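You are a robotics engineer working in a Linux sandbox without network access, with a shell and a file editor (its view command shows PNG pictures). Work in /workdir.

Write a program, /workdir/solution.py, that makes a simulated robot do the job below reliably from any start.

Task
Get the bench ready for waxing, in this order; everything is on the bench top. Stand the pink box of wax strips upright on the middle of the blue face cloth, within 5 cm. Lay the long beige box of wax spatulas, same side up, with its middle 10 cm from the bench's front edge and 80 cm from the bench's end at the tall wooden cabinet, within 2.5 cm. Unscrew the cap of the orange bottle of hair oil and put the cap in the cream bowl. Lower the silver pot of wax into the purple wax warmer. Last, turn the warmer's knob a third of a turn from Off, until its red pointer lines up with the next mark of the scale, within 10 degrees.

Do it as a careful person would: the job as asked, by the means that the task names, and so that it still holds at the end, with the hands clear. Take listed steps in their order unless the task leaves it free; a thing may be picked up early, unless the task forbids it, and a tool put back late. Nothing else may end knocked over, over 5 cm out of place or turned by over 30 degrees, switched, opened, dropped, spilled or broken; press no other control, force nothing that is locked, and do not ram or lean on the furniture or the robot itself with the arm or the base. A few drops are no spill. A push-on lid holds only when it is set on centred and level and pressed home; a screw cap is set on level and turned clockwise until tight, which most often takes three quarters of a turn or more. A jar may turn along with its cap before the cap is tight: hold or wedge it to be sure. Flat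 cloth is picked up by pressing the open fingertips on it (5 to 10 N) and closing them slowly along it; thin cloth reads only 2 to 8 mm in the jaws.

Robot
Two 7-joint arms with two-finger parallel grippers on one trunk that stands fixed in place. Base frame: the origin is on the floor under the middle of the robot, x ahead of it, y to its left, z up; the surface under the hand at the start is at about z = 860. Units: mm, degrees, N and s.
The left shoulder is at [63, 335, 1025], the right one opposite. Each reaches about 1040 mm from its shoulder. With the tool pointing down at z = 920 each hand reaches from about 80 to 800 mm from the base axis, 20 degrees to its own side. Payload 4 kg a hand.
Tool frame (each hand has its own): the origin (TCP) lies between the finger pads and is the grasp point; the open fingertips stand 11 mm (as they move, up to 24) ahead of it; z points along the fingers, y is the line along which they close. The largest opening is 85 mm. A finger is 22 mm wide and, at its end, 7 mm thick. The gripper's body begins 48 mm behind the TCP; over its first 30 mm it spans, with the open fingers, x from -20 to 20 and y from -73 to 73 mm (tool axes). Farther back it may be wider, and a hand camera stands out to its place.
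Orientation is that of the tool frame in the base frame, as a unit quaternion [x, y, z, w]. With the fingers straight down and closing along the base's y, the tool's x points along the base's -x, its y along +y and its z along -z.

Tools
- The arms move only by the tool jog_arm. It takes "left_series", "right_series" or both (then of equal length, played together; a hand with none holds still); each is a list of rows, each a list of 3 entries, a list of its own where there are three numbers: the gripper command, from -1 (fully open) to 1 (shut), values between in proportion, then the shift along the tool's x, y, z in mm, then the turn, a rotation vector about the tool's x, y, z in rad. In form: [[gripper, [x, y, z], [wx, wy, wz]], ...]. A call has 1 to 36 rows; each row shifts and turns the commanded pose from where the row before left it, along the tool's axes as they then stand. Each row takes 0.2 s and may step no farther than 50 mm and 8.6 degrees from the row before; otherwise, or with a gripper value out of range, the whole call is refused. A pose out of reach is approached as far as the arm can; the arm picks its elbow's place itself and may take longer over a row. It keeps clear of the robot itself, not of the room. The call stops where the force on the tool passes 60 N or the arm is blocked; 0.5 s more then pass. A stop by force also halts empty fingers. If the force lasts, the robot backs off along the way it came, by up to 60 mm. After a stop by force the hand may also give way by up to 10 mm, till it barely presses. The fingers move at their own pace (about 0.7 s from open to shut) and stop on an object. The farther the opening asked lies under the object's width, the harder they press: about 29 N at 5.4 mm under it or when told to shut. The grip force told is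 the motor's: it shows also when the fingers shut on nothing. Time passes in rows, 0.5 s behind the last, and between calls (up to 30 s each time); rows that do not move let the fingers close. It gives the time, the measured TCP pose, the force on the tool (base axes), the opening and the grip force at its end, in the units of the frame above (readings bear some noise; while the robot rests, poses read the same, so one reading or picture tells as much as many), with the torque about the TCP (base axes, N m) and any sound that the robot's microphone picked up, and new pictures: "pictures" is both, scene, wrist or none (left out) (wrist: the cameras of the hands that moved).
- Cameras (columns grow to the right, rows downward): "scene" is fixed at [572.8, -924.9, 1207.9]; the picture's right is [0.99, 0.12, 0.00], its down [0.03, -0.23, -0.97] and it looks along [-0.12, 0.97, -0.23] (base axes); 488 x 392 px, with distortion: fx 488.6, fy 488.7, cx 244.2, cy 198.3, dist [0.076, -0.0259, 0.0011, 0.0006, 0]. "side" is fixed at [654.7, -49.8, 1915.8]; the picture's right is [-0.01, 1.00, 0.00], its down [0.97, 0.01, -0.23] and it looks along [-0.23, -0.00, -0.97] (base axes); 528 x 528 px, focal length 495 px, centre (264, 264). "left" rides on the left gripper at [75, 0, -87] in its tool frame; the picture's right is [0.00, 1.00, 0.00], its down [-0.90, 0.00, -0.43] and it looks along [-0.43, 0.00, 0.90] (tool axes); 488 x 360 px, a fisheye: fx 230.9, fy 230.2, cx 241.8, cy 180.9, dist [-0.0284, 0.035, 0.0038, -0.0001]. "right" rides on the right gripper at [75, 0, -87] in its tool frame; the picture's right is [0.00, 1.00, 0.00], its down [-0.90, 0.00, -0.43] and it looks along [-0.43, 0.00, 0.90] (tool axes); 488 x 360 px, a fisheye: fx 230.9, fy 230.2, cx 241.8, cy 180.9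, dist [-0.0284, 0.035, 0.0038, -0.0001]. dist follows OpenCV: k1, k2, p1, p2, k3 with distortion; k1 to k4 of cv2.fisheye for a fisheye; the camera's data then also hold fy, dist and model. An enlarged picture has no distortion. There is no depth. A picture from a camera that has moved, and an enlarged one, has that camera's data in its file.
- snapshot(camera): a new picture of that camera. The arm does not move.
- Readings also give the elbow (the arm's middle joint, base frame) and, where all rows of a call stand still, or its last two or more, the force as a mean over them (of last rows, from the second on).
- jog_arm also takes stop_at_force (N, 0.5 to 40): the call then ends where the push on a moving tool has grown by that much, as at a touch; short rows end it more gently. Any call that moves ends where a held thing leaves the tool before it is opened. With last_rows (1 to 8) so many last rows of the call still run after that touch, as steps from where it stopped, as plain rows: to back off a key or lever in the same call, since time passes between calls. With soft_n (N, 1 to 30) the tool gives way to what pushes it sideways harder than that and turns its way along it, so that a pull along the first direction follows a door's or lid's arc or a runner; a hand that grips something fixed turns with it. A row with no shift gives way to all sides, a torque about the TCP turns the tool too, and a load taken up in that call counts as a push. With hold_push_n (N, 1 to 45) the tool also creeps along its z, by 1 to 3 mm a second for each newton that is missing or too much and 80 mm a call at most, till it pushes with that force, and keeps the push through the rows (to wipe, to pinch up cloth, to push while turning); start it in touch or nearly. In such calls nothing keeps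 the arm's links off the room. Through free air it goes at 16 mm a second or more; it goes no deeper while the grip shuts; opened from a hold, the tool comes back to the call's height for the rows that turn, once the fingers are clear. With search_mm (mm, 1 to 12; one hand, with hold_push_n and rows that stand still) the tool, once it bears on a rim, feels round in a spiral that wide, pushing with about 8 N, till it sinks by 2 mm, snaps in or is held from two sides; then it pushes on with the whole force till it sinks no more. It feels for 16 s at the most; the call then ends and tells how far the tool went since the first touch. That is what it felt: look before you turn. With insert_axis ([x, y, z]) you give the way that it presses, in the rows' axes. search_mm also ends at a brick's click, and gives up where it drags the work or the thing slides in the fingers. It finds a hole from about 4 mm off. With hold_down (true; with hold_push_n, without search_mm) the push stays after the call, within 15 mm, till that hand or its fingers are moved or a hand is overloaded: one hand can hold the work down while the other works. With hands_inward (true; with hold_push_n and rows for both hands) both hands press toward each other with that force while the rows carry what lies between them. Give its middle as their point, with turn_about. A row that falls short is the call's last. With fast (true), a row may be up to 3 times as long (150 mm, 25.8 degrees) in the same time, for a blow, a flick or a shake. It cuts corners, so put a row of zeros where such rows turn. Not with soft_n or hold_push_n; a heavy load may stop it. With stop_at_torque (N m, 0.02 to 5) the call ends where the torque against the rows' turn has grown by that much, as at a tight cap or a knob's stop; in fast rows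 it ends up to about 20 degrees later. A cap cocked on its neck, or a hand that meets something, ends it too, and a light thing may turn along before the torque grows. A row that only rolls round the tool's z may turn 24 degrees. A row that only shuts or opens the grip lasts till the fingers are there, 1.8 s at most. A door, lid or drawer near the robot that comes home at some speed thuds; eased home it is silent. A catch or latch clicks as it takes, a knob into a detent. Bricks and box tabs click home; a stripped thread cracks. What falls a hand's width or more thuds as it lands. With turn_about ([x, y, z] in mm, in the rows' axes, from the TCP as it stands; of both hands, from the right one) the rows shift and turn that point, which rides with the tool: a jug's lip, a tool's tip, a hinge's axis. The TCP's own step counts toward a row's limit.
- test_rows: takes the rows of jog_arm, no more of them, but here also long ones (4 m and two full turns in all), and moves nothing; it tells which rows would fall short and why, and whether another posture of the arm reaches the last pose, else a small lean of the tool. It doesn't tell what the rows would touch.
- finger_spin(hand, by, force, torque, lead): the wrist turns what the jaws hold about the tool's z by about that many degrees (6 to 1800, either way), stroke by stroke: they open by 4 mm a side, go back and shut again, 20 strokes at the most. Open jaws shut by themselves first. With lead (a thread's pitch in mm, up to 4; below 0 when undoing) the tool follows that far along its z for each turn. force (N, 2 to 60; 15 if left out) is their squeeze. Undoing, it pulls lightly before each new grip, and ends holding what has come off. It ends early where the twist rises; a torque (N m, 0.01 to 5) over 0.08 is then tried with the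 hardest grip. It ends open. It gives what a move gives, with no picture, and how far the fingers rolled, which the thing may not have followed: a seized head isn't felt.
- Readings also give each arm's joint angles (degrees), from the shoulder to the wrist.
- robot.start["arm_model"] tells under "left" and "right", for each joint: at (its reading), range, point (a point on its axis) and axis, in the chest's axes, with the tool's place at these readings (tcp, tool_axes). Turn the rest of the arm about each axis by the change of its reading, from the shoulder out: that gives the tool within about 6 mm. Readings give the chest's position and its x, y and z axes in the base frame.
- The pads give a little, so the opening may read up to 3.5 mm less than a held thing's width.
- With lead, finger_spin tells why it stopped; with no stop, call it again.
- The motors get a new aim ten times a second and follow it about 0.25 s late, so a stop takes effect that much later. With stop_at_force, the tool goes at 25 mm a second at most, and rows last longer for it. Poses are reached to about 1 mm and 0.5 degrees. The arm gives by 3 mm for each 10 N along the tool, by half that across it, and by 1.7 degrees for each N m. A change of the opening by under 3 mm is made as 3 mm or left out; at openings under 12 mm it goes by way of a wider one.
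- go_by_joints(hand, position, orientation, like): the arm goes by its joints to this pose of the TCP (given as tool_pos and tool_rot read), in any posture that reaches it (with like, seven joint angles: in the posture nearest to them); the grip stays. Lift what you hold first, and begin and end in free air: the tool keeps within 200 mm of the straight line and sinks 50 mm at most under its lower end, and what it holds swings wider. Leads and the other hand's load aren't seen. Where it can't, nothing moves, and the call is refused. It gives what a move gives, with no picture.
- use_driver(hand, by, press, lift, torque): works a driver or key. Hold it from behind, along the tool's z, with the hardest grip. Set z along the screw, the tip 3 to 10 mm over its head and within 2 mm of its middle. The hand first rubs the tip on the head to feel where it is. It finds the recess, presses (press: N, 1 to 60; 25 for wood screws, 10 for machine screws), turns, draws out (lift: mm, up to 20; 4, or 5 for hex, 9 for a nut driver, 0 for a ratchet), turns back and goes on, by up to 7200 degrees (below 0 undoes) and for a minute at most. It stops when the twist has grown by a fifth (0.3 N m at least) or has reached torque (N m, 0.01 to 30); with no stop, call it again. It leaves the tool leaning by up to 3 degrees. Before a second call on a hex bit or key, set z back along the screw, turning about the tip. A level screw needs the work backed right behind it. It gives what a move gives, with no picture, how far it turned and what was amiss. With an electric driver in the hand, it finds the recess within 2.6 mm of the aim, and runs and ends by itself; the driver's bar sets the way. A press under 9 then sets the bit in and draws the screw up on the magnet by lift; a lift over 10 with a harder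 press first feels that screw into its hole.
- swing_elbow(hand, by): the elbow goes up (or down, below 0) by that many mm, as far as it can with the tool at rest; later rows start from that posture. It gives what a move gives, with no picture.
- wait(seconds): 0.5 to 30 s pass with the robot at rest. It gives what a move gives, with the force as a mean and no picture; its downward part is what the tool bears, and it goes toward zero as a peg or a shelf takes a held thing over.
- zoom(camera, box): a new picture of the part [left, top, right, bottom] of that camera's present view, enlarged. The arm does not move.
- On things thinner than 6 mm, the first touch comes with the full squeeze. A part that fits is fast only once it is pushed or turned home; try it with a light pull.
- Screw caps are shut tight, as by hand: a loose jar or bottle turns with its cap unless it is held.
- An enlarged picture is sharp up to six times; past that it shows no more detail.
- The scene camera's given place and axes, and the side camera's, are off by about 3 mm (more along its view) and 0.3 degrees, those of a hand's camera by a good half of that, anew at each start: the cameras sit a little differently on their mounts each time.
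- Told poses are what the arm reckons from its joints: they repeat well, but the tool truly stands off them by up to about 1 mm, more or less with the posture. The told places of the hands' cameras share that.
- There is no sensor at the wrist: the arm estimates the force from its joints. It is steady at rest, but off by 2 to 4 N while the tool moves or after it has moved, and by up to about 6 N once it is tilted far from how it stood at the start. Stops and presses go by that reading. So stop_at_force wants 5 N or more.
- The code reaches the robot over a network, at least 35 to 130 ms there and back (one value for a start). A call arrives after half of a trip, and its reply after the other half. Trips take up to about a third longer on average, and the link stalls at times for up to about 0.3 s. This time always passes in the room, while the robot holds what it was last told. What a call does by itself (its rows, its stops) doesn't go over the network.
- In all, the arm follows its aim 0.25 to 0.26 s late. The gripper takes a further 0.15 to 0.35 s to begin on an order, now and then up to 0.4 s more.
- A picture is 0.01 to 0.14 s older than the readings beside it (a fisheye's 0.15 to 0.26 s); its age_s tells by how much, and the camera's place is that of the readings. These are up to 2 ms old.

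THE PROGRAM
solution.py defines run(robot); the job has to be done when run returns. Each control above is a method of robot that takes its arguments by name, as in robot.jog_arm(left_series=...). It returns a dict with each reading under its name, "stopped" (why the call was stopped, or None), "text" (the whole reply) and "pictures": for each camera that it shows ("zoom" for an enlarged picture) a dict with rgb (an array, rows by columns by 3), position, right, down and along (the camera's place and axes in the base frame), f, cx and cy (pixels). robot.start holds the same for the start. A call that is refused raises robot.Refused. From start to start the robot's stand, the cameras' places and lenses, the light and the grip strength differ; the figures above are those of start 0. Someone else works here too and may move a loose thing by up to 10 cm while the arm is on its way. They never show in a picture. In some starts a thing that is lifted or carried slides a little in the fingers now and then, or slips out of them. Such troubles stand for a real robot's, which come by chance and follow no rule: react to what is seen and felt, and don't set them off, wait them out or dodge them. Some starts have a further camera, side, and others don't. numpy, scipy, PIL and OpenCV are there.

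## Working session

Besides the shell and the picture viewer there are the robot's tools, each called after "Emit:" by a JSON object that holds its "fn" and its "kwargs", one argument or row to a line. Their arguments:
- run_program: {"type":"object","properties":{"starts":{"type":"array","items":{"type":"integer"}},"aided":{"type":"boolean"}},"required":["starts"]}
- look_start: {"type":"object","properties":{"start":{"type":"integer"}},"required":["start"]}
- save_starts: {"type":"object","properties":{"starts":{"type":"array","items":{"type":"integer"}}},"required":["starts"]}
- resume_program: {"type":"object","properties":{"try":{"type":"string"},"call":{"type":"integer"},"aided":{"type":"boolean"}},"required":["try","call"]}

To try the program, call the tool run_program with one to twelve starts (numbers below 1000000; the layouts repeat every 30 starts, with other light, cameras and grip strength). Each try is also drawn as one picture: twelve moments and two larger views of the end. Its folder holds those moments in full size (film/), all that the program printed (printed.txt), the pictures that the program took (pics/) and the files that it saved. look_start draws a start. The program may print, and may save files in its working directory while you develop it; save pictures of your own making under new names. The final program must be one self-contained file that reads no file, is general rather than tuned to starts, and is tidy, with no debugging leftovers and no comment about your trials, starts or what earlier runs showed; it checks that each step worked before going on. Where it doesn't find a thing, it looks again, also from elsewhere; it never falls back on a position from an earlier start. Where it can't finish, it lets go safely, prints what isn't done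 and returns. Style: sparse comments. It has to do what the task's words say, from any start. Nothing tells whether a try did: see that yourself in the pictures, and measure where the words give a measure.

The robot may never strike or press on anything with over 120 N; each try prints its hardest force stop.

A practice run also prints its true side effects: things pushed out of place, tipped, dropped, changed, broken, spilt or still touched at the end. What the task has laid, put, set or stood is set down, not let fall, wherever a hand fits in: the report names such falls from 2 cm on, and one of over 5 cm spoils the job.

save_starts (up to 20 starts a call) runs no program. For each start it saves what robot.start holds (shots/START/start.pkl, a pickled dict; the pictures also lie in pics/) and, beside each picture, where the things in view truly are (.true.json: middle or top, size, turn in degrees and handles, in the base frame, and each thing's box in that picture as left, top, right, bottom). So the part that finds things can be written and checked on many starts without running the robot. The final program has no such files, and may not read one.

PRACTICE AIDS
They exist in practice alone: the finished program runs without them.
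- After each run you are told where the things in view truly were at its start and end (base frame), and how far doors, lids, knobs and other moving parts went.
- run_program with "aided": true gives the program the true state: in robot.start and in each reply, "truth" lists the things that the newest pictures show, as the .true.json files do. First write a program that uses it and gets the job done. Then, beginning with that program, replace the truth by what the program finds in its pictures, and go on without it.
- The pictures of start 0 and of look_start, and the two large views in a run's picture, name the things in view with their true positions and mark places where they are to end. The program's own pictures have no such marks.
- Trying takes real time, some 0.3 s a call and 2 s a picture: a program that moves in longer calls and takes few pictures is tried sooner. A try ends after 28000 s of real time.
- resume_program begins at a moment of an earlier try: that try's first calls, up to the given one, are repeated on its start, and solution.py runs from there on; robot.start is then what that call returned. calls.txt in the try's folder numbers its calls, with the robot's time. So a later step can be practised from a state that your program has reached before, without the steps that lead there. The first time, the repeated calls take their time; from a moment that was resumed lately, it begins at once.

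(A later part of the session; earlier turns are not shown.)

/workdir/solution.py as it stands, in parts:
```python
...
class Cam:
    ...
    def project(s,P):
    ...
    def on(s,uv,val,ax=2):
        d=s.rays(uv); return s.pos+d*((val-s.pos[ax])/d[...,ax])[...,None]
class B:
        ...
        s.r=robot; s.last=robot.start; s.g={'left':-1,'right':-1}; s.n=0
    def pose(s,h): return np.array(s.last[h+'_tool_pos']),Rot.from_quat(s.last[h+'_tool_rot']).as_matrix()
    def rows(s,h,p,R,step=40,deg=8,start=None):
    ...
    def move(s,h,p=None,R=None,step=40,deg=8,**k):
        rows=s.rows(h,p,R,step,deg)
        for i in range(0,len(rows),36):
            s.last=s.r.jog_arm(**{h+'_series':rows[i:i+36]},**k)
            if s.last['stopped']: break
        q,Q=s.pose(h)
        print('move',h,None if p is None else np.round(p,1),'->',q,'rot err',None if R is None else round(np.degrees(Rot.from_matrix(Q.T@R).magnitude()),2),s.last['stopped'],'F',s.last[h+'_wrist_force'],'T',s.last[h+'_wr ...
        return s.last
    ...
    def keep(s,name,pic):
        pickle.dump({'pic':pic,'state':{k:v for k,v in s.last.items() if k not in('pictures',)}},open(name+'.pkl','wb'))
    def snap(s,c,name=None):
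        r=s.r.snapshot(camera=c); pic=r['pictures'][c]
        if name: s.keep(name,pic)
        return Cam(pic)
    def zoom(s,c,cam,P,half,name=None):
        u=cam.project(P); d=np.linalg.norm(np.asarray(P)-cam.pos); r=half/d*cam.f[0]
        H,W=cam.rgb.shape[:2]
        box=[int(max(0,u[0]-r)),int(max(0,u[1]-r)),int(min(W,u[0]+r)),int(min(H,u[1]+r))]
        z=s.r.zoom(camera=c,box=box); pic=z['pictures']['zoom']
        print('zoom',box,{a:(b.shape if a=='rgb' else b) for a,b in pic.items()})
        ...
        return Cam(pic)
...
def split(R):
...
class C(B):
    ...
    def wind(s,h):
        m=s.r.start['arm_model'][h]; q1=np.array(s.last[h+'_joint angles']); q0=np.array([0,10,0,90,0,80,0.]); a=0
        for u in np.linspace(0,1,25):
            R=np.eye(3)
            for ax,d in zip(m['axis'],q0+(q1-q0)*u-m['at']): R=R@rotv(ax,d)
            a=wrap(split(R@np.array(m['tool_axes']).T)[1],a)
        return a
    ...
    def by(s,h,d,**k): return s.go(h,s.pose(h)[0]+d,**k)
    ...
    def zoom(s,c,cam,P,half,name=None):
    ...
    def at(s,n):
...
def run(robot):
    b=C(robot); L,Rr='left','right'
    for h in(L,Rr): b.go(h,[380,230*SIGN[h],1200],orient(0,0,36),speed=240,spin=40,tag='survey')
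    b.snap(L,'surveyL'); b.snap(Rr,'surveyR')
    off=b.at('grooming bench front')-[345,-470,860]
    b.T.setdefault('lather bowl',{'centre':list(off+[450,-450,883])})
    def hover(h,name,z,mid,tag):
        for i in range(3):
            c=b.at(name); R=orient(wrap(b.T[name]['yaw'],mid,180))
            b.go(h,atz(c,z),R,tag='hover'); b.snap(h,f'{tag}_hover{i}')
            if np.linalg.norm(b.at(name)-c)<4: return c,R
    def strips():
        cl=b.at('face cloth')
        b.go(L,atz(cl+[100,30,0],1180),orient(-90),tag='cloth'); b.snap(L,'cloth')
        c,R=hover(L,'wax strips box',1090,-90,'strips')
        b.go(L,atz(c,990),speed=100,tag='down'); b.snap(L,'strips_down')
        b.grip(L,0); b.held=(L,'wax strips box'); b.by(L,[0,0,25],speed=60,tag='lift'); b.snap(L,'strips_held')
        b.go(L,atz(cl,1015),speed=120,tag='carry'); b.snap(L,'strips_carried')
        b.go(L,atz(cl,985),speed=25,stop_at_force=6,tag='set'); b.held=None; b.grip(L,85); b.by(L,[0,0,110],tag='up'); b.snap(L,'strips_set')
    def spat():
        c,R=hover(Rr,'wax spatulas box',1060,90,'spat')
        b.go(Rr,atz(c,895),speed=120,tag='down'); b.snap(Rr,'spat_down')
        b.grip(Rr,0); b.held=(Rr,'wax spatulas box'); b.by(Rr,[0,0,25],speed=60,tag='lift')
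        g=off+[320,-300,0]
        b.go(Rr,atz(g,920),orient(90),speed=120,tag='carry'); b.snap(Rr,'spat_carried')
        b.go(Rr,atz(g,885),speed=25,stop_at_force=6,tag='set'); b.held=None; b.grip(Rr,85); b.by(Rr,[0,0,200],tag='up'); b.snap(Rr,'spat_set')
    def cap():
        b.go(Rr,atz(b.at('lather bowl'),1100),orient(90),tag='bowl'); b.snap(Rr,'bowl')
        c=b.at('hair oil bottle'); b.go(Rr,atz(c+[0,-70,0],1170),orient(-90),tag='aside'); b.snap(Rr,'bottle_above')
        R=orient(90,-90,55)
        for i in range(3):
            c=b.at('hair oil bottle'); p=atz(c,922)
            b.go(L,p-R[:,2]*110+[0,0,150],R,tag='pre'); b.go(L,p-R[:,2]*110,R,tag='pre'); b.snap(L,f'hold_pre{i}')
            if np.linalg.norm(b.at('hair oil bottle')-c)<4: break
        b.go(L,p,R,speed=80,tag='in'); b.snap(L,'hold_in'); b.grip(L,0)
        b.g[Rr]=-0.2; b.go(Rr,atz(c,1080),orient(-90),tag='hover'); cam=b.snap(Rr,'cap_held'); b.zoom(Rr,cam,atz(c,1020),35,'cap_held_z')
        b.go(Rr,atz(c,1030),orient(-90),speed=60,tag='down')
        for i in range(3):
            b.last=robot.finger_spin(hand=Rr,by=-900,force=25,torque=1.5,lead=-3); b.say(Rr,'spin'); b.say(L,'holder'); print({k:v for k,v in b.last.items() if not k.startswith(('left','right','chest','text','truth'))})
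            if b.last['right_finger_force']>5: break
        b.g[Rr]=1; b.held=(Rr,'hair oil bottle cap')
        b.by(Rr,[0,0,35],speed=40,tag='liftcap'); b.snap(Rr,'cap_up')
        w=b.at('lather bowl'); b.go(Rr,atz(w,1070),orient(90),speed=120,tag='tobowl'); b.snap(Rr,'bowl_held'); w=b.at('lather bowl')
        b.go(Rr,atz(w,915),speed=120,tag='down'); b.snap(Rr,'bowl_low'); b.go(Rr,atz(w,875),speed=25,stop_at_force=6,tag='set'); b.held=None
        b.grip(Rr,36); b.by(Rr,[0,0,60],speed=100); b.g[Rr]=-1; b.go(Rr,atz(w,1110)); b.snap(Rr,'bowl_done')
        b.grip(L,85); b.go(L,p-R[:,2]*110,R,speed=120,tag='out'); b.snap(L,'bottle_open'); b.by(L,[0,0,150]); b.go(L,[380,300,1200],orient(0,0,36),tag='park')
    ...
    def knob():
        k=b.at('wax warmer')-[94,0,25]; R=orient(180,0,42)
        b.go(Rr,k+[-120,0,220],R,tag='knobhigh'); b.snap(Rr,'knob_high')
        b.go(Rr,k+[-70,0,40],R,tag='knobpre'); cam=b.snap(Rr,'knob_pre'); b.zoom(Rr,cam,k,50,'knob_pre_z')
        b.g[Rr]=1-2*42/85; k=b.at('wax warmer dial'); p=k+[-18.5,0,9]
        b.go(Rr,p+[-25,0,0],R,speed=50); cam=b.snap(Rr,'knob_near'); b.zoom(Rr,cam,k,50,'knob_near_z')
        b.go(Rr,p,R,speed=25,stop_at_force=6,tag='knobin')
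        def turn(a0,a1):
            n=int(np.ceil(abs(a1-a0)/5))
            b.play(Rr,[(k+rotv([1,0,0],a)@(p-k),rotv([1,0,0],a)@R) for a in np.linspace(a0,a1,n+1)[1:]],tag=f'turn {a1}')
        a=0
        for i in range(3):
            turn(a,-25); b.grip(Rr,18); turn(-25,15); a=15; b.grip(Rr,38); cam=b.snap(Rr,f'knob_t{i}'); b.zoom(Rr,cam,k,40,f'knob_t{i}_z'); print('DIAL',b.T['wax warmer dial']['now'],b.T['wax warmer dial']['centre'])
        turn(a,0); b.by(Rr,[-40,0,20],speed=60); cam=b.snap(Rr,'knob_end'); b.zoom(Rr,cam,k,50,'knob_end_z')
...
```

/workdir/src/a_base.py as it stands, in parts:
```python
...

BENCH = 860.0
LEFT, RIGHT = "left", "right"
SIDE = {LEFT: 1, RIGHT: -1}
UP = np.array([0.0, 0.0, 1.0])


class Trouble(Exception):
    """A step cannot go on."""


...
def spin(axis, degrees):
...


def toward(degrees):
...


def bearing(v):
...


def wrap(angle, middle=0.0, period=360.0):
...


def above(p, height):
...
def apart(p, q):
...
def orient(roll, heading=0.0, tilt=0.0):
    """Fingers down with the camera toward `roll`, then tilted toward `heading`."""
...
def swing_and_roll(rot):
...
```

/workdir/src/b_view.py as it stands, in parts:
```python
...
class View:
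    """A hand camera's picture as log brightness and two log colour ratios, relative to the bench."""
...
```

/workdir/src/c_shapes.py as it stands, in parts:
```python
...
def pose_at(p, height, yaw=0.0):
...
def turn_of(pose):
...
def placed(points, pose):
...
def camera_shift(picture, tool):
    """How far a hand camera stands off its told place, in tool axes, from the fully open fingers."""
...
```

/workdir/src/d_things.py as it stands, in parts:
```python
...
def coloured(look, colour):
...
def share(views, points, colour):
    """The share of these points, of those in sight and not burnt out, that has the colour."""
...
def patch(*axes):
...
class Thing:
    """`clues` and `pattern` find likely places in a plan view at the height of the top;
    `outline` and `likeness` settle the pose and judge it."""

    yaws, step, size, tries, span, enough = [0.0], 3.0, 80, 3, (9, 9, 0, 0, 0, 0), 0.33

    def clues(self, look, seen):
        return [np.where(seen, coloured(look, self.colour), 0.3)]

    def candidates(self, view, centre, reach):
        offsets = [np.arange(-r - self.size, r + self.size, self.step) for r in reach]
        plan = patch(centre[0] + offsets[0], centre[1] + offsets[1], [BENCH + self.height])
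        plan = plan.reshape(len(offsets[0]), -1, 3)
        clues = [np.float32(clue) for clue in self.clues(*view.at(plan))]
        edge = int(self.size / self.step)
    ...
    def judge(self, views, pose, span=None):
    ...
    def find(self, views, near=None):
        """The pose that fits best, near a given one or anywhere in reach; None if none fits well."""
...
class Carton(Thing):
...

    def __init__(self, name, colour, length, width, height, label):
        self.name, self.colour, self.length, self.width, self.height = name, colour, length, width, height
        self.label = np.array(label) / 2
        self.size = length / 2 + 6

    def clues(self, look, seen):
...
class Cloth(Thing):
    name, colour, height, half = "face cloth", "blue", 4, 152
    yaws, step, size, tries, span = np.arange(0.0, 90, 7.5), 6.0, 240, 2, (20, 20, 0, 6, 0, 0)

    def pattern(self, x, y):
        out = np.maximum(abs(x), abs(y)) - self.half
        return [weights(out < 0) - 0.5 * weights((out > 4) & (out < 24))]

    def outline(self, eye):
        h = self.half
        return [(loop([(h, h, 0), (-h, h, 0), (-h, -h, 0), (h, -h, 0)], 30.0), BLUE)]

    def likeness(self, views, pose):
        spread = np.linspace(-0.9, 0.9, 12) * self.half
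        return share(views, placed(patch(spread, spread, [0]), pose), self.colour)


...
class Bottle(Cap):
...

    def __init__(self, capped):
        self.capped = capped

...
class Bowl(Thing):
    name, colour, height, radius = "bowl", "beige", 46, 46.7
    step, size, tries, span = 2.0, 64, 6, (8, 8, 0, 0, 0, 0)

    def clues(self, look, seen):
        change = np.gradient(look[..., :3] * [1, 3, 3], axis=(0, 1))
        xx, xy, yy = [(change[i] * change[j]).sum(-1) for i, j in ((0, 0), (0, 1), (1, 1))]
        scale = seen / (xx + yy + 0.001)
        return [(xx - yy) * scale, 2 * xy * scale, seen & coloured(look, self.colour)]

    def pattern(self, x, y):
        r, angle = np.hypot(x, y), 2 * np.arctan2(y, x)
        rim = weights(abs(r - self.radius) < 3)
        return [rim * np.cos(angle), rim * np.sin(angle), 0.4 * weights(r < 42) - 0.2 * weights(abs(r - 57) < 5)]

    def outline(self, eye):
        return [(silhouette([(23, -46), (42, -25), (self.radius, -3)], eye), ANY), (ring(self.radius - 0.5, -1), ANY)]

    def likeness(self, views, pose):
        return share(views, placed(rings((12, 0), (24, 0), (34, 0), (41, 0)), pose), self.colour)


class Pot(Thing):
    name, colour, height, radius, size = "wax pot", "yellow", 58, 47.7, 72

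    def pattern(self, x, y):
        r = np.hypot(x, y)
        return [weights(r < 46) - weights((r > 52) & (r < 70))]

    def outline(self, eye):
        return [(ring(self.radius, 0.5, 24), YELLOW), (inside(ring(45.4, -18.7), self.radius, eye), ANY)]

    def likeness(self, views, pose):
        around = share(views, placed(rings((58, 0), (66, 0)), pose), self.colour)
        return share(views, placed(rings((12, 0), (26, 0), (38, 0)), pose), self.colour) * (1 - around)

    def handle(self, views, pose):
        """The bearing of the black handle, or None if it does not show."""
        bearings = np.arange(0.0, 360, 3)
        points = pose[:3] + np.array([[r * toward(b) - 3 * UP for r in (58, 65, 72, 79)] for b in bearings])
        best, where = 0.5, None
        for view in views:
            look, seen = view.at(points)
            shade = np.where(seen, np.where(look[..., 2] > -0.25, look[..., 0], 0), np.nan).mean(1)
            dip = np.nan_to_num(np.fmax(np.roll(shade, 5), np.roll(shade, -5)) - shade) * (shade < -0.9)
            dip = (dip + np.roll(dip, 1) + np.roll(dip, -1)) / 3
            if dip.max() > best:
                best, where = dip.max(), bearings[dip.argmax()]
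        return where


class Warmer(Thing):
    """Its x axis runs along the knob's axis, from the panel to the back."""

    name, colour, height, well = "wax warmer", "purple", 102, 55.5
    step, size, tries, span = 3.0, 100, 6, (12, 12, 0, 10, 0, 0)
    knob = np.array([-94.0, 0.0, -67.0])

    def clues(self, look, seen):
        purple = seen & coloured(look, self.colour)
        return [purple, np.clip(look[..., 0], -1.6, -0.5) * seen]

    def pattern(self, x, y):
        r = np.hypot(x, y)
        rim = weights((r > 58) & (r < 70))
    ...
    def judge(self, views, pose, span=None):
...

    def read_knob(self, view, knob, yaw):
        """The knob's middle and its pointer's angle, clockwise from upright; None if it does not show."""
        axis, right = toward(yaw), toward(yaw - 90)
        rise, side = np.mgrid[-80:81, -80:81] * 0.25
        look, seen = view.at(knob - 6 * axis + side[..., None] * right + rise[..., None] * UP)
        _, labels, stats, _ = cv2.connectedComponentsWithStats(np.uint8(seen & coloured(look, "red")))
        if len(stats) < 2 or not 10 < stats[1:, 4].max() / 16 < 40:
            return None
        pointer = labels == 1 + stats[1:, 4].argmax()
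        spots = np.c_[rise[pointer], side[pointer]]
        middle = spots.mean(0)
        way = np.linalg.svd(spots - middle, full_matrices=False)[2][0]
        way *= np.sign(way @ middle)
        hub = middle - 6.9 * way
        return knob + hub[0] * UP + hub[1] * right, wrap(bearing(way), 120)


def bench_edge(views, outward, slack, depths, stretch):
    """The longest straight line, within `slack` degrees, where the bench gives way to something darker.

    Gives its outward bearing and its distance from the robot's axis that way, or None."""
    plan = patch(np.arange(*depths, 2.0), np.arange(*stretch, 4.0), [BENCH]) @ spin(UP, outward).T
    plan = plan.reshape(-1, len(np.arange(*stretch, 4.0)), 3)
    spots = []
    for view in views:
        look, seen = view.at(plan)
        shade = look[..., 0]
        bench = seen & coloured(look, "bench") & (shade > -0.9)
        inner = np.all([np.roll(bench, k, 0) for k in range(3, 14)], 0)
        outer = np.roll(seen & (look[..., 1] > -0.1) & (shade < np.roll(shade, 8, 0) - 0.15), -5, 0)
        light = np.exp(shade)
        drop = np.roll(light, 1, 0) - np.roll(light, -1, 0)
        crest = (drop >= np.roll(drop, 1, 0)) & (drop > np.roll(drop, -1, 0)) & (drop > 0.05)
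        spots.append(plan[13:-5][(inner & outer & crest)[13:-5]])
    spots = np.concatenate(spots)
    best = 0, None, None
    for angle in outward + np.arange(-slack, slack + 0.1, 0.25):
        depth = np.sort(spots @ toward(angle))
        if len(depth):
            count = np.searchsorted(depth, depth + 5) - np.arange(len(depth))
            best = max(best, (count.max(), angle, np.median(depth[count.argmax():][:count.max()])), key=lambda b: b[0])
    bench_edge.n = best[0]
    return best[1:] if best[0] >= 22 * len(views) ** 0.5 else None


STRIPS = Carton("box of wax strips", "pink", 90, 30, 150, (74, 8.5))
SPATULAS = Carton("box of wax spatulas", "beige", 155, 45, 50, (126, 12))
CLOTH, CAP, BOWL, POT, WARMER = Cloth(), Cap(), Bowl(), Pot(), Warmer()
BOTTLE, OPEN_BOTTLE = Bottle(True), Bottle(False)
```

```bash
cd /workdir; cat > src/e_hand.py <<'E'
# ---------------------------------------------------------------- hands

class Hand:
    """One arm with its gripper and camera. Both hands share the latest readings."""

    def __init__(self, robot, readings, name):
        self.robot, self.readings, self.name = robot, readings, name
        self.asked = OPEN
        self.loaded = False
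        picture = robot.start["pictures"][name]
        self.first = View(picture), self.pose
        self.shift = camera_shift(picture, self.pose) if self.opening > OPEN - 1 else np.zeros(3)
        self.bench_tint = None

    @property
    def pose(self):
        return (np.array(self.readings[self.name + "_tool_pos"], float),
                Rotation.from_quat(self.readings[self.name + "_tool_rot"]).as_matrix())

    @property
    def opening(self):
        return self.readings[self.name + "_grip_width"]

    def holds(self, width):
        return self.opening > self.asked + 1.2 and abs(self.opening - width) < 5

    def look(self, at=None, radius=0.0):
        """A new picture; enlarged round a point if one is given."""
        position, rot = self.pose
        picture = None
        if at is not None:
            view, (position0, rot0) = self.first
            point = position0 + rot0 @ rot.T @ (at[:3] - position)
            middle, half = view.project(point), radius / np.linalg.norm(point - view.eye) * view.focal[0]
            low, high = np.clip([middle - half, middle + half], 0, view.size).astype(int).tolist()
            if min(high[0] - low[0], high[1] - low[1]) > 20:
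                picture = self.robot.zoom(camera=self.name, box=low + high)["pictures"]["zoom"]
        if picture is None:
            picture = self.robot.snapshot(camera=self.name)["pictures"][self.name]
        view = View(picture, (position, rot), self.opening, self.shift, self.bench_tint)
        self.bench_tint = view.bench_tint
        return view

    def _wound_roll(self):
        """The present roll with its full turns, followed from an unwound posture."""
        model = self.robot.start["arm_model"][self.name]
        unwound = np.array([0.0, 10, 0, 90, 0, 80, 0])
        roll = 0.0
        for joints in np.linspace(unwound, self.readings[self.name + "_joint angles"], 25):
            rot = np.eye(3)
            for axis, change in zip(model["axis"], joints - model["at"]):
                rot = rot @ spin(axis, change)
            roll = wrap(swing_and_roll(rot @ np.array(model["tool_axes"]).T)[1], roll)
        return roll

    def _row(self, start, end):
        return [1 - 2 * self.asked / OPEN, (start[1].T @ (end[0] - start[0])).tolist(),
                Rotation.from_matrix(start[1].T @ end[1]).as_rotvec().tolist()]

    def _jog(self, rows, **options):
        try:
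            reply = self.robot.jog_arm(**{self.name + "_series": rows}, **options)
        except self.robot.Refused as refusal:
            raise Trouble(f"the {self.name} arm refused a move: {refusal}")
        self.readings.update(reply)
        return reply["stopped"]

    def follow(self, poses, guard=None):
        """Goes through the poses. With a guard force, tells whether it got there untouched."""
        for i in range(0, len(poses), 36):
            stretch = [self.pose] + poses[i:i + 36]
            stopped = self._jog([self._row(*pair) for pair in zip(stretch, stretch[1:])],
                                **({"stop_at_force": guard} if guard else {}))
            if stopped and "left the tool" in stopped:
                self.loaded = False
                raise Trouble("it slipped out of the fingers")
            if stopped and guard:
                return False
            if stopped:
                raise Trouble(f"the {self.name} arm was stopped: {stopped}")
        position, rot = self.pose
        if np.linalg.norm(position - poses[-1][0]) > 10 or np.trace(rot.T @ poses[-1][1]) < 2.99:
            raise Trouble(f"the {self.name} arm fell short")
        return True

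    def move(self, goal, rot=None, speed=200.0, guard=None):
        """A straight move that keeps the wrist within its winding."""
        start, rot0 = self.pose
        goal = np.array(goal, float)
        swing0, roll0 = swing_and_roll(rot0)
        swing1, roll1 = swing_and_roll(rot0 if rot is None else rot)
        roll0 = wrap(roll0, self._wound_roll())
        side = SIDE[self.name]
        roll1 = roll0 if rot is None else wrap(roll1, bearing(goal - (60, 335 * side, 0)) - 20 * side)
        turn = abs(roll1 - roll0) + np.degrees(np.linalg.norm(swing1 - swing0))
        count = int(max(np.linalg.norm(goal - start) / (25 if guard else speed), turn / 40) / 0.2) + 1
        steps = np.cumsum(np.r_[0.5, np.ones(count - 1), 0.5]) / count
        return self.follow([(start + k * (goal - start),
                             Rotation.from_rotvec(swing0 + k * (swing1 - swing0)).as_matrix()
                             @ orient(roll0 + k * (roll1 - roll0))) for k in steps], guard)

    def shift_by(self, step, **options):
        return self.move(self.pose[0] + step, **options)

    def travel(self, goal, rot):
        """Up, over everything and down again, unless the goal is close by."""
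        position, rot0 = self.pose
        if apart(position, goal) > 40 or np.trace(rot0.T @ rot) < 2.9:
            if position[2] < BENCH + CLEAR - 10:
                self.move(above(position, CLEAR))
            if goal[2] < BENCH + CLEAR - 10:
                self.move(above(goal, CLEAR), rot)
        self.move(goal, rot)

    def grip(self, width):
        self.asked = width
        self._jog([self._row(self.pose, self.pose)])

    def lookout(self, x=300, y=300):
        self.asked = OPEN
        self.travel(np.array([x, y * SIDE[self.name], BENCH + 340]), orient(0, 0, 32))

    def let_go(self):
        """Sets down whatever is held, opens and draws the fingers out."""
        if self.loaded and self.opening > self.asked + 1.2:
            position, rot = self.pose
            try:
                self.move(above(position, 28), guard=6)
            except Trouble:
                pass
        self.loaded = False
        if self.asked < self.opening + 5:
            self.grip(min(OPEN, self.opening + 14))
        position, rot = self.pose
        if position[2] < BENCH + CLEAR - 10:
            self.shift_by(-60 * rot[:, 2], speed=80)
        self.asked = OPEN
        self.move(above(self.pose[0], max(CLEAR, self.pose[0][2] - BENCH)))


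E
cat > src/f_job.py <<'E'
# ---------------------------------------------------------------- the job

class Job:
    def __init__(self, robot):
        self.robot = robot
        readings = dict(robot.start)
        self.left, self.right = Hand(robot, readings, LEFT), Hand(robot, readings, RIGHT)
        self.places = {}
        self.survey = []
        self.inward = self.spatula_goal = None

    # ------------------------------------------------------------ looking

    def look_around(self):
        for hand in (self.right, self.left):
            hand.lookout(300, 230)
        self.survey = [self.left.look(), self.right.look()]
        for thing in (STRIPS, CLOTH, SPATULAS, BOTTLE, BOWL, POT, WARMER):
            self.places[thing] = thing.find(self.survey)
        self.right.lookout()

    def search(self, name, finder):
        """Looks from one place after another until the finder has an answer."""
        for hand in (self.left, self.right):
            hand.lookout()
        for x, y in ((300, 300), (300, 100), (450, 180), (320, 480), (430, 0)):
            for hand in (self.right, self.left):
                hand.lookout(x, y if hand is self.right else min(y, 330))
                found = finder([hand.look()])
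                hand.lookout()
                if found is not None:
                    return found
        raise Lost(f"the {name} is nowhere to be seen")

    def place_of(self, thing):
        if self.places.get(thing) is None:
            self.places[thing] = self.search(thing.name, thing.find)
        return self.places[thing]

    def see(self, thing, views):
        """Finds the thing again near its last place."""
        self.places[thing] = thing.find(views, self.places[thing])
        if self.places[thing] is None:
            raise Trouble(f"the {thing.name} is not where it was")
        return self.places[thing]

    def see_from(self, hand, thing, viewpoint, radius=None):
        """Goes to the viewpoint, a function of the thing's pose, and follows the thing until it stays put."""
        for _ in range(4):
            known = self.place_of(thing)
            hand.travel(*viewpoint(known))
            pose = self.see(thing, [hand.look()])
            if apart(pose, known) < 15:
                return self.confirm(thing, [hand.look(pose, radius)]) if radius else pose
        raise Trouble(f"the {thing.name} does not stay put")

    def confirm(self, thing, views, within=8):
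        """From close by: the thing has to be where it was last seen."""
        pose, score = thing.judge(views, self.places[thing], (10, 10, 0, 5 * bool(thing.span[3]), 0, 0))
        if score < 0.22 or apart(pose, self.places[thing]) > within:
            raise Trouble(f"the {thing.name} has moved")
        self.places[thing] = pose
        return pose

    def room(self, points, but):
        """The least distance from the points to the known things."""
        least = np.inf
        for thing, pose in self.places.items():
            if pose is not None and thing not in but and thing is not CLOTH:
                local = (points - pose[:3]) @ turn_of(pose)
                aside = np.hypot(np.maximum(abs(local[:, 0]) - thing.girth[0], 0), local[:, 1]) - thing.girth[1]
                least = min(least, np.maximum(aside, local[:, 2]).min())
        return least

    def roomiest(self, grasps, *but):
        """The first of these tool poses at which the hand has room, else the least cramped."""
        body = np.concatenate([patch([-15, 15], [-50, 0, 50], [-20, 10]), patch([-25, 25], [-73, 0, 73], [-50, -80]),
                               patch([50, 95], [-22, 22], [-75, -110]), patch([-40, 0, 40], [-40, 0, 40], [-130, -190])])
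        return max(grasps, key=lambda g: min(20, self.room(g[0] + body @ g[1].T, but)))

    def insist(self, attempt, hands, tries=6):
        """Repeats the attempt until it reports that a picture shows the step done."""
        reason = "it did not hold"
        for _ in range(tries):
            try:
                if attempt():
                    return
            except Lost:
                raise
            except Trouble as trouble:
                reason = str(trouble)
                print("Trying again:", reason)
                for hand in hands:
                    hand.let_go()
        raise Trouble(reason)

    # ------------------------------------------------------------ the two boxes

    def carton_grasp(self, hand, carton, pose, rise=0.0):
        roll = wrap(pose[3], -90 * SIDE[hand.name], 180)
        grasp = above(pose, carton.height - carton.bite)
        _, rot = self.roomiest([(grasp, orient(roll)), (grasp, orient(roll + 180))], carton)
        return grasp + rise * UP, rot

    def see_carton(self, hand, carton):
        hand.asked = OPEN
        return self.see_from(hand, carton, lambda pose: self.carton_grasp(hand, carton, pose, 135))

    def move_carton(self, hand, carton, goal, yaw):
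        pose = self.places[carton]
        hand.move(*self.carton_grasp(hand, carton, pose, carton.bite + 28), speed=120)
        pose = self.confirm(carton, [hand.look()])
        if not hand.move(*self.carton_grasp(hand, carton, pose), guard=7):
            raise Trouble(f"a finger met something at the {carton.name}")
        pose = self.confirm(carton, [hand.look()], 6)
        hand.grip(carton.width - 3)  # no harder: the cartons crush
        if not hand.holds(carton.width):
            raise Trouble(f"the fingers missed the {carton.name}")
        hand.loaded = True
        start, rot = hand.pose
        turn = spin(UP, wrap(yaw - pose[3], 0, 180))
        end = above(goal + turn @ (start - pose[:3]), start[2] - BENCH)
        ways = [[start, end], [start, np.r_[end[0], start[1:]], end], [start, np.r_[start[0], end[1:]], end]]
        way = max(ways, key=lambda way: min(15, self.room(self.swept(carton, pose, way), [carton])))
        try:
            hand.move(start + 24 * UP, speed=50)
            for corner in way[1:]:
                if not hand.holds(carton.width):
                    raise Trouble(f"the {carton.name} slipped out")
                hand.move(corner + 24 * UP, turn @ rot if corner is end else None, speed=90)
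            hand.move(end - 10 * UP, guard=6)
        finally:
            self.places[carton] = pose_at(hand.pose[0], carton.height, swing_and_roll(hand.pose[1])[1])
        hand.loaded = False
        hand.grip(OPEN)
        hand.shift_by(70 * UP, speed=120)

    @staticmethod
    def swept(carton, pose, way):
        corners = patch(np.linspace(-0.5, 0.5, 7) * carton.length, [-carton.width / 2, carton.width / 2], [0])
        track = np.concatenate([np.linspace(p, q, 15) for p, q in zip(way, way[1:])])
        return ((track[:, None] + corners @ turn_of(pose).T) * [1, 1, 0] + (BENCH + 15) * UP).reshape(-1, 3)

    def stand_strips(self):
        hand = self.left

        def attempt():
            cloth = self.see_from(hand, CLOTH, lambda pose: (above(pose + [0, 10, 0, 0, 0, 0], 335), orient(-90)))
            pose = self.see_carton(hand, STRIPS)
            if apart(pose, cloth) < 22:
                return True
            self.move_carton(hand, STRIPS, cloth[:3], pose[3])

        self.insist(attempt, [hand])
        hand.lookout()

    def measure_bench(self):
        def front_edge(views):
            return bench_edge(views, 180, 20, (-480, -80), (-500, 600))

        front = front_edge(self.survey) or self.search("bench's front edge", front_edge)

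        def end_edge(views):
            return bench_edge(views, front[0] - 90, 0, (100, 900), (front[1] - 520, front[1]))

        end = end_edge(self.survey[:1]) or self.search("bench's end", end_edge)
        self.inward = front[0] - 180
        self.spatula_goal = (front[1] - 100) * toward(front[0]) + (end[1] - 800) * toward(front[0] - 90)

    def lay_spatulas(self):
        hand = self.right
        if self.spatula_goal is None:
            self.measure_bench()

        def attempt():
            if apart(self.see_carton(hand, SPATULAS), self.spatula_goal) < 10:
                return True
            self.move_carton(hand, SPATULAS, self.spatula_goal, self.inward + 90)

        self.insist(attempt, [hand])

    # ------------------------------------------------------------ the bottle's cap

    def hold_bottle(self):
        holder, watcher = self.left, self.right
        watcher.asked = OPEN
        pose = self.see_from(watcher, BOTTLE, lambda pose: (above(pose[:3] - (0, 70, 0), 310), orient(-90)))
        _, rot = self.roomiest([(above(pose, 62), orient(h + 180, h, 55)) for h in (-90, -75, -105, -60, -45)], BOTTLE)
        holder.asked = OPEN
        holder.travel(above(pose, 62) - 110 * rot[:, 2], rot)
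        for back in (50, 0):
            known, pose = pose, self.see(BOTTLE, [holder.look(), watcher.look()])
            if apart(pose, known) > 12:
                raise Trouble("the bottle has moved")
            if not holder.move(above(pose, 62) - back * rot[:, 2], rot, guard=7):
                raise Trouble("a finger met something at the bottle")
        pose = self.confirm(BOTTLE, [holder.look(), watcher.look()])
        holder.move(above(pose, 62), rot, speed=25)
        holder.grip(0)
        if not holder.holds(36):
            raise Trouble("the fingers missed the bottle")

    def unscrew(self):
        hand = self.right
        self.hold_bottle()
        hand.asked = 50
        hand.move(above(self.places[BOTTLE], 222), orient(-90), speed=120)
        pose = self.confirm(BOTTLE, [hand.look(self.places[BOTTLE] - [0, 0, 10, 0, 0, 0], 38)], 12)
        if not hand.move(above(pose, BOTTLE.height + 8), orient(-90), guard=7):
            raise Trouble("a finger met something at the cap")
        for _ in range(3):
            reply = self.robot.finger_spin(hand=hand.name, by=-900, force=25, torque=1.5, lead=-3)
            hand.readings.update(reply)
            if "come off" in reply["text"]:
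                break
        else:
            raise Trouble("the cap does not come off")
        hand.asked = 0
        if not hand.shift_by(12 * UP, guard=12):
            raise Trouble("the cap is still on its thread")
        self.places[OPEN_BOTTLE] = self.places.pop(BOTTLE)
        hand.loaded = True
        hand.shift_by(20 * UP, speed=50)

    def bowl_grasp(self, bowl, height):
        """Over the bowl, with the camera on the side away from the bottle."""
        away = np.clip(wrap(bearing(bowl[:3] - self.places[OPEN_BOTTLE][:3]), 0), -120, 120)
        _, rot = self.roomiest([(above(bowl, 33), orient(away + k)) for k in (0, 30, -30, 60, -60)], BOWL)
        return above(bowl, height), rot

    def see_bowl(self, height):
        for _ in range(4):
            known = self.place_of(BOWL)
            if self.right.loaded:
                self.right.move(*self.bowl_grasp(known, height), speed=120)
            else:
                self.right.travel(*self.bowl_grasp(known, height))
            view = self.right.look()
            if apart(self.see(BOWL, [view]), known) < 15:
                return view
        raise Trouble("the bowl does not stay put")

    def cap_into_bowl(self):
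        hand = self.right
        self.see_bowl(205)
        hand.move(*self.bowl_grasp(self.places[BOWL], 100), speed=100)
        bowl = self.see(BOWL, [hand.look()])
        if apart(bowl, hand.pose[0]) > 15:
            hand.move(above(hand.pose[0], 205), speed=100)
            return
        if not hand.holds(27):
            raise Trouble("the cap slipped out")
        # Any deeper, and the knuckles would wedge in the bowl.
        hand.move(above(bowl, 80), speed=60)
        hand.move(above(bowl, 33.5), guard=6)
        if hand.pose[0][2] > BENCH + 55:
            hand.move(above(hand.pose[0], 205), speed=100)
            return
        hand.loaded = False
        hand.grip(hand.opening + 7)
        hand.shift_by(60 * UP, speed=60)

    def pick_up_cap(self):
        hand = self.right
        cap = loose_cap([hand.look()])
        if cap is None:
            cap = self.search("cap", loose_cap)
        hand.asked = 52
        for height in (200, 75):
            _, rot = self.roomiest([(above(cap, 26), orient(roll)) for roll in (0, -45, 45, -90, 90, -120, 120)])
            hand.travel(above(cap, height), rot)
            cap = loose_cap([hand.look()], cap)
            if cap is None:
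                raise Trouble("the cap is not where it was")
        hand.move(above(cap, 70), speed=60)
        if not hand.move(above(cap, 26), guard=7) and hand.pose[0][2] > BENCH + 32:
            raise Trouble("a finger met something at the cap")
        hand.grip(0)
        if not 16 < hand.opening < 36:
            raise Trouble("the fingers missed the cap")
        hand.loaded = True
        hand.move(above(cap, 205), speed=100)

    def open_bottle(self):
        def attempt():
            if OPEN_BOTTLE not in self.places:
                self.unscrew()
            if self.right.loaded:
                self.cap_into_bowl()
                return False
            self.right.asked = OPEN
            view = self.see_bowl(205)
            if self.left.asked < OPEN:
                self.left.grip(OPEN)
                self.left.shift_by(-110 * self.left.pose[1][:, 2], speed=100)
            self.left.lookout()
            bowl = self.places[BOWL]
            floor = patch(np.linspace(-36, 36, 25), np.linspace(-36, 36, 25), [0])
            if share([view], above(bowl, 22) + floor[np.linalg.norm(floor, axis=1) < 36], "orange") > 0.06:
                return True
            self.pick_up_cap()

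        self.insist(attempt, [self.right, self.left], 12)

    # ------------------------------------------------------------ the pot

    @staticmethod
    def pinch(rim, heading):
        """The tool pose that takes the pot's wall on its right, the pads ending just above the wax."""
        rot = orient(heading, heading, 50)
        return rim[:3] + 46 * toward(heading - 90) - 14 * UP - rot @ (-11, 0, 22.5), rot

    def over_warmer(self, warmer):
        rot = orient(15, 15, 50)
        return warmer[:3] + 105 * UP - 35 * toward(15), rot

    def pot_seated(self, view):
        warmer = self.places[WARMER]
        pose, score = POT.judge([view], pose_at(warmer, POT_SEAT), (8, 8, 10, 0, 8, 8))
        return score > 0.4 and apart(pose, warmer) < 8 and abs(pose[2] - BENCH - POT_SEAT) < 7

    def take_pot(self):
        hand = self.right
        pose = self.see_from(hand, POT, lambda pose: (pose[:3] + (-30, 0, 130), orient(10, 10, 40)))
        handle = POT.handle([hand.look(pose, 100)], pose)
        headings = [h for h in (10, 25, -5, 40, -20, 55, -35) if handle is None or abs(wrap(handle - h + 90)) > 50]
        _, rot = self.roomiest([self.pinch(pose, h) for h in headings], POT)
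        heading = bearing(rot[:, 2])
        hand.asked = 26
        hand.move(self.pinch(pose, heading)[0] + 38 * UP, rot, speed=100)
        pose = self.confirm(POT, [hand.look()])
        hand.move(self.pinch(pose, heading)[0] + 25 * UP, rot, speed=50)
        if not hand.move(*self.pinch(pose, heading), guard=7) and hand.pose[0][2] > self.pinch(pose, heading)[0][2] + 4:
            raise Trouble("a finger met something at the pot")
        pose = self.confirm(POT, [hand.look()], 6)
        hand.grip(0)
        if not 2.5 < hand.opening < 11:
            raise Trouble("the fingers missed the pot's wall")
        hand.loaded = True
        return self.pot_in_hand((hand.pose[1].T @ (pose[:3] - hand.pose[0]), hand.pose[1].T @ UP), look=False)

    def pot_in_hand(self, held, look=True):
        """The middle of the pot's rim and its axis, in tool axes, measured anew."""
        if not look:
            return held
        hand = self.right
        position, rot = hand.pose
        axis = rot @ held[1]
        guess = np.r_[position + rot @ held[0], 0, np.degrees(np.arcsin([axis[0], -axis[1]]))]
        pose, score = POT.judge([hand.look()], guess, (14, 14, 14, 0, 12, 12))
        if not 2 < hand.opening < 11 or score < 0.35:
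            raise Trouble("the pot slipped")
        return rot.T @ (pose[:3] - position), rot.T @ turn_of(pose)[:, 2]

    def lower_pot(self):
        hand = self.right

        def carry(held, rim, **options):
            """Brings the rim's middle there, with the pot level."""
            rot = orient(15, 15, 50)
            rot = Rotation.from_rotvec(np.cross(rot @ held[1], UP)).as_matrix() @ rot
            return hand.move(rim - rot @ held[0], rot, **options)

        def attempt():
            hand.asked = OPEN
            self.see_from(hand, WARMER, self.over_warmer)
            if self.pot_seated(hand.look()):
                return True
            held = self.take_pot()
            try:
                hand.shift_by(15 * UP, speed=40)
                held = self.pot_in_hand(held)
                hand.shift_by(110 * UP, speed=80)
                warmer = self.places[WARMER]
                carry(held, above(warmer, POT_SEAT + 65), speed=100)
                held = self.pot_in_hand(held)
                carry(held, above(warmer, POT_SEAT + 50), speed=40)
                touched = not carry(held, above(warmer, POT_SEAT - 8), guard=6)
                rim = hand.pose[0] + hand.pose[1] @ held[0]
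                if not touched or rim[2] > BENCH + POT_SEAT + 12:
                    raise Trouble("the pot did not seat")
            finally:
                self.places[POT] = pose_at(hand.pose[0] + hand.pose[1] @ held[0], POT.height)
            hand.loaded = False
            hand.grip(20)
            hand.shift_by(35 * UP, speed=60)

        self.insist(attempt, [hand])
        self.places.pop(POT)

    # ------------------------------------------------------------ the knob

    def turn_knob(self):
        hand = self.right

        def at_knob(knob, yaw, roll=0.0, back=0.0):
            """Tilted, with the camera below, so that the hand clears the bench and the pointer shows."""
            about = spin(toward(yaw), roll)
            return knob + about @ (9 * UP - (18.5 + back) * toward(yaw)), about @ orient(yaw + 180, yaw, 42)

        def facing(warmer):
            position, rot = at_knob(placed(WARMER.knob, warmer), warmer[3], back=75)
            return position + 60 * UP, rot

        def read(knob, yaw):
            reading = WARMER.read_knob(hand.look(knob, 42), knob, yaw)
            if reading is None:
                raise Trouble("the knob's pointer does not show")
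            return reading

        def roll_to(knob, yaw, start, end):
            count = int(abs(end - start) / 5) + 1
            hand.follow([at_knob(knob, yaw, roll) for roll in np.linspace(start, end, count + 1)[1:]])

        def attempt():
            hand.asked = OPEN
            top = self.see_from(hand, WARMER, self.over_warmer)
            hand.travel(*facing(top))
            warmer = self.see(WARMER, [hand.look()])
            if apart(warmer, top) > 12:
                raise Trouble("the warmer has moved")
            yaw = warmer[3]
            knob = placed(WARMER.knob, np.r_[top[:3], warmer[3:]])
            hand.asked = 42
            hand.move(*at_knob(knob, yaw, back=28), speed=80)
            knob, angle = read(knob, yaw)
            if not hand.move(*at_knob(knob, yaw), guard=7):
                raise Trouble("a finger met something at the knob")
            roll = 0.0
            for _ in range(8):
                if abs(KNOB_GOAL - angle) < 3.5:
                    break
                stroke = np.clip(KNOB_GOAL - angle, -40, 40)
                roll_to(knob, yaw, roll, -5 - stroke / 2)
                hand.grip(18)
                if not hand.holds(23.5):
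                    raise Trouble("the fingers missed the knob")
                roll = -5 + stroke / 2
                roll_to(knob, yaw, roll - stroke, roll)
                hand.grip(38)
                knob, angle = read(knob, yaw)
            roll_to(knob, yaw, roll, 0.0)
            hand.move(*at_knob(knob, yaw, back=35), speed=60)
            return abs(KNOB_GOAL - read(knob, yaw)[1]) < 6

        self.insist(attempt, [hand], 4)
        hand.lookout()


def run(robot):
    job = Job(robot)
    steps = [("find the things on the bench", job.look_around),
             ("stand the box of wax strips on the face cloth", job.stand_strips),
             ("lay the box of spatulas in its place", job.lay_spatulas),
             ("unscrew the bottle's cap and put it in the bowl", job.open_bottle),
             ("lower the pot into the warmer", job.lower_pot),
             ("turn the warmer's knob", job.turn_knob)]
    for i, (_, step) in enumerate(steps):
        try:
            step()
        except Trouble as trouble:
            for hand in (job.right, job.left):
                try:
                    hand.let_go()
                except Trouble as stuck:
                    print("Could not draw back:", stuck)
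            print(f"Stopped, because {trouble}. Not done:", "; ".join(name for name, _ in steps[i:]))
            return
    print("The bench is ready.")
E
python3 - <<'E'
s=open('/workdir/src/a_base.py').read()
s=s.replace('''BENCH = 860.0
''','''BENCH = 860.0
CLEAR = 270.0     # height over the bench at which a hand passes over the loose things
OPEN = 85.0
POT_SEAT = 118.0  # height of the pot's rim over the bench once it stands in the warmer
KNOB_GOAL = 120.0
''').replace('''    """A step cannot go on."""
''','''    """An attempt cannot go on."""


class Lost(Trouble):
    """A search from all sides found nothing."""
''')
open('/workdir/src/a_base.py','w').write(s)
s=open('/workdir/src/d_things.py').read()
s=s.replace("def __init__(self, name, colour, length, width, height, label):","def __init__(self, name, colour, length, width, height, label, bite):")
s=s.replace("        self.size = length / 2 + 6\n","        self.size, self.girth, self.bite = length / 2 + 6, (length / 2 - width / 3, width / 2), bite\n")
s=s.replace("(74, 8.5))","(74, 8.5), 24)").replace("(126, 12))","(126, 12), 15)")
s=s.replace('''    def __init__(self, capped):''','''    girth = 0, 19

    def __init__(self, capped):''').replace("0, 0, 0, 0)\n\n    girth = 0, 19","0, 0, 0, 0)\n    girth = 0, 19")
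s=s.replace('''    step, size, tries, span = 2.0, 64, 6, (8, 8, 0, 0, 0, 0)
''','''    step, size, tries, span, girth = 2.0, 64, 6, (8, 8, 0, 0, 0, 0), (0, 48)
''').replace('''"wax pot", "yellow", 58, 47.7, 72
''','''"wax pot", "yellow", 58, 47.7, 72
    girth = 0, 55
''').replace('''    step, size, tries, span = 3.0, 100, 6, (12, 12, 0, 10, 0, 0)
''','''    step, size, tries, span, girth = 3.0, 100, 6, (12, 12, 0, 10, 0, 0), (15, 82)
''')
s=s.replace('''def bench_edge(''','''def loose_cap(views, near=None):
    """Where a small orange thing lies by itself on the bench, or None."""
    centre, reach = ((520, -100), (380, 700)) if near is None else (near, (110, 110))
    xs, ys = [np.arange(c - r, c + r, 1.5) for c, r in zip(centre, reach)]
    plan = patch(xs, ys, [BENCH + 12]).reshape(len(xs), -1, 3)
    for view in views:
        look, seen = view.at(plan)
        _, labels, stats, _ = cv2.connectedComponentsWithStats(np.uint8(seen & coloured(look, "amber")))
        for i in np.flatnonzero((stats[:, 4] * 2.25 > 350) & (stats[:, 2:4].max(1) * 1.5 < 62)):
            blob = labels == i
            if coloured(look[blob], "orange").mean() > 0.5 and seen[cv2.dilate(np.uint8(blob), np.ones((5, 5))) > 0].all():
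                return plan[blob].mean(0)
    return None


def bench_edge(''')
open('/workdir/src/d_things.py','w').write(s)
E
cat > src/z_hook.py <<'E'


# ================================================================ development hook
import pickle as _pk, sys as _sys, traceback as _tb, time as _time
np.set_printoptions(suppress=True, precision=1, linewidth=200)
_LOG = open("log.txt", "w")
_T = {}
_S = {"n": 0, "t": 0}
_NAMES = {"box of wax strips": "wax strips box", "box of wax spatulas": "wax spatulas box", "face cloth": "face cloth",
          "bottle": "hair oil bottle", "bowl": "lather bowl", "wax pot": "wax pot", "wax warmer": "wax warmer"}
def _log(*a): print(f"{_S['t']:.0f}", *a, file=_LOG, flush=True)
_print = print
def print(*a, **k):
    if "file" in k: return _print(*a, **k)
    _log("PRINT", *a); _print(*a)
def _where():
    f = _sys._getframe(2); out = []
    while f and len(out) < 3:
        n = f.f_code.co_name
        if n not in ("run", "insist", "_look", "_find", "_judge", "_jog", "follow", "move", "shift_by", "travel", "call", "<genexpr>", "<listcomp>", "_run") and f.f_globals is globals(): out.append(n)
        f = f.f_back
    return "<".join(out)
def _truth(name):
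    t = _T.get(_NAMES.get(name))
    if not t: return None
    p = np.array(t.get("centre") or t["top"], float)
    if name == "wax pot": p = p + 17 * toward(t["yaw"] + 90)
    if name == "wax warmer" and "centre" in t: p = p + 3 * toward(t["yaw"] + 90)
    return p, t.get("yaw"), t.get("tilt")
class _Robot:
    def __init__(s, r):
        s._r = r; s.start = r.start; s.Refused = r.Refused; s.upd(r.start)
    def upd(s, reply):
        _S["t"] = reply.get("t", _S["t"])
        for t in reply.get("truth") or []:
            o = _T.get(t["name"]); _T[t["name"]] = t
            if o and "centre" in o and "centre" in t and "roller" not in t["name"] and np.linalg.norm(np.subtract(o["centre"], t["centre"])) > 3:
                _log("   TRUTH", t["name"], o["centre"], "->", t["centre"], t.get("yaw"), t.get("tilt"))
    def __getattr__(s, n):
        def call(**k):
            r = getattr(s._r, n)(**k); s.upd(r)
            if n in ("snapshot", "zoom"): _S["pic"] = list(r["pictures"].values())[0]
            else:
                h = k.get("hand") or ("left" if "left_series" in k else "right")
                extra = [l[:160] for l in r["text"].split("\n") if not l.startswith(("t:", "left", "right", "chest"))]
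                _log(_where(), h[0], np.array(r[h + "_tool_pos"]), "F", np.array(r[h + "_wrist_force"]), "w", r[h + "_grip_width"], r[h + "_finger_force"], "J", np.round(r[h + "_joint angles"]).astype(int), *extra)
            return r
        return call
_look0 = Hand.look
def _look(self, at=None, radius=0.0):
    v = _look0(self, at, radius); _S["n"] += 1; w = _where()
    _pk.dump({"pic": _S["pic"], "T": dict(_T), "where": w, "hand": self.name, "shift": self.shift, "tint": self.bench_tint,
              "state": {k: x for k, x in self.readings.items() if k not in ("pictures", "truth", "arm_model")}}, open(f"v{_S['n']:03d}.pkl", "wb"))
    _log(f"  look v{_S['n']:03d}", self.name[0], w)
    return v
Hand.look = _look
def _report(tag, th, pose, score):
    t = _truth(th.name)
    _log("   ", tag, th.name, pose, f"score {score:.2f}", *([] if t is None else ["ERR", (pose[:3] - t[0])[:2], "z", t[0][2], "yaw", t[1], "tilt", t[2]]))
_find0, _judge0 = Thing.find, Thing.judge
def _find(self, views, near=None):
    _S["in"] = True; r = _find0(self, views, near); _S["in"] = False
    _report("find" if r is not None else "NOTFOUND", self, *self.last); return r
def _judge(self, views, pose, span=None):
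    r = _judge0(self, views, pose, span)
    if not _S.get("in"): _report("judge", self, *r)
    return r
Thing.find, Thing.judge = _find, _judge
def _wrap(name, owner=None):
    f = getattr(owner, name) if owner else globals()[name]
    def g(*a, **k):
        r = f(*a, **k); _log("   ", name, r, _T.get("wax warmer dial", {}).get("now") if name == "read_knob" else ""); return r
    setattr(owner, name, g) if owner else globals().__setitem__(name, g)
_wrap("read_knob", Warmer); _wrap("handle", Pot); _wrap("bench_edge"); _wrap("loose_cap")
_run = run
def run(robot):
    try: _run(_Robot(robot))
    except Exception: _log(_tb.format_exc()); _print("CRASH", _tb.format_exc()[-400:])
E
cat > mk.sh <<'E'
#!/bin/bash
cd /workdir; if [ "$1" = final ]; then cat src/[a-f]_*.py > solution.py; else cat src/[a-z]_*.py > solution.py; fi
python3 -m py_compile solution.py && wc -l solution.py
E
chmod +x mk.sh; ./mk.sh; python3 -m pyflakes solution.py 2>&1 | head
```

```text
1308 solution.py
python3.13: No module named pyflakes
```

```bash
cd /workdir; wc -l src/*
```

```text
   62 src/a_base.py
   65 src/b_view.py
  132 src/c_shapes.py
  362 src/d_things.py
  140 src/e_hand.py
  469 src/f_job.py
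   78 src/z_hook.py
 1308 total
```

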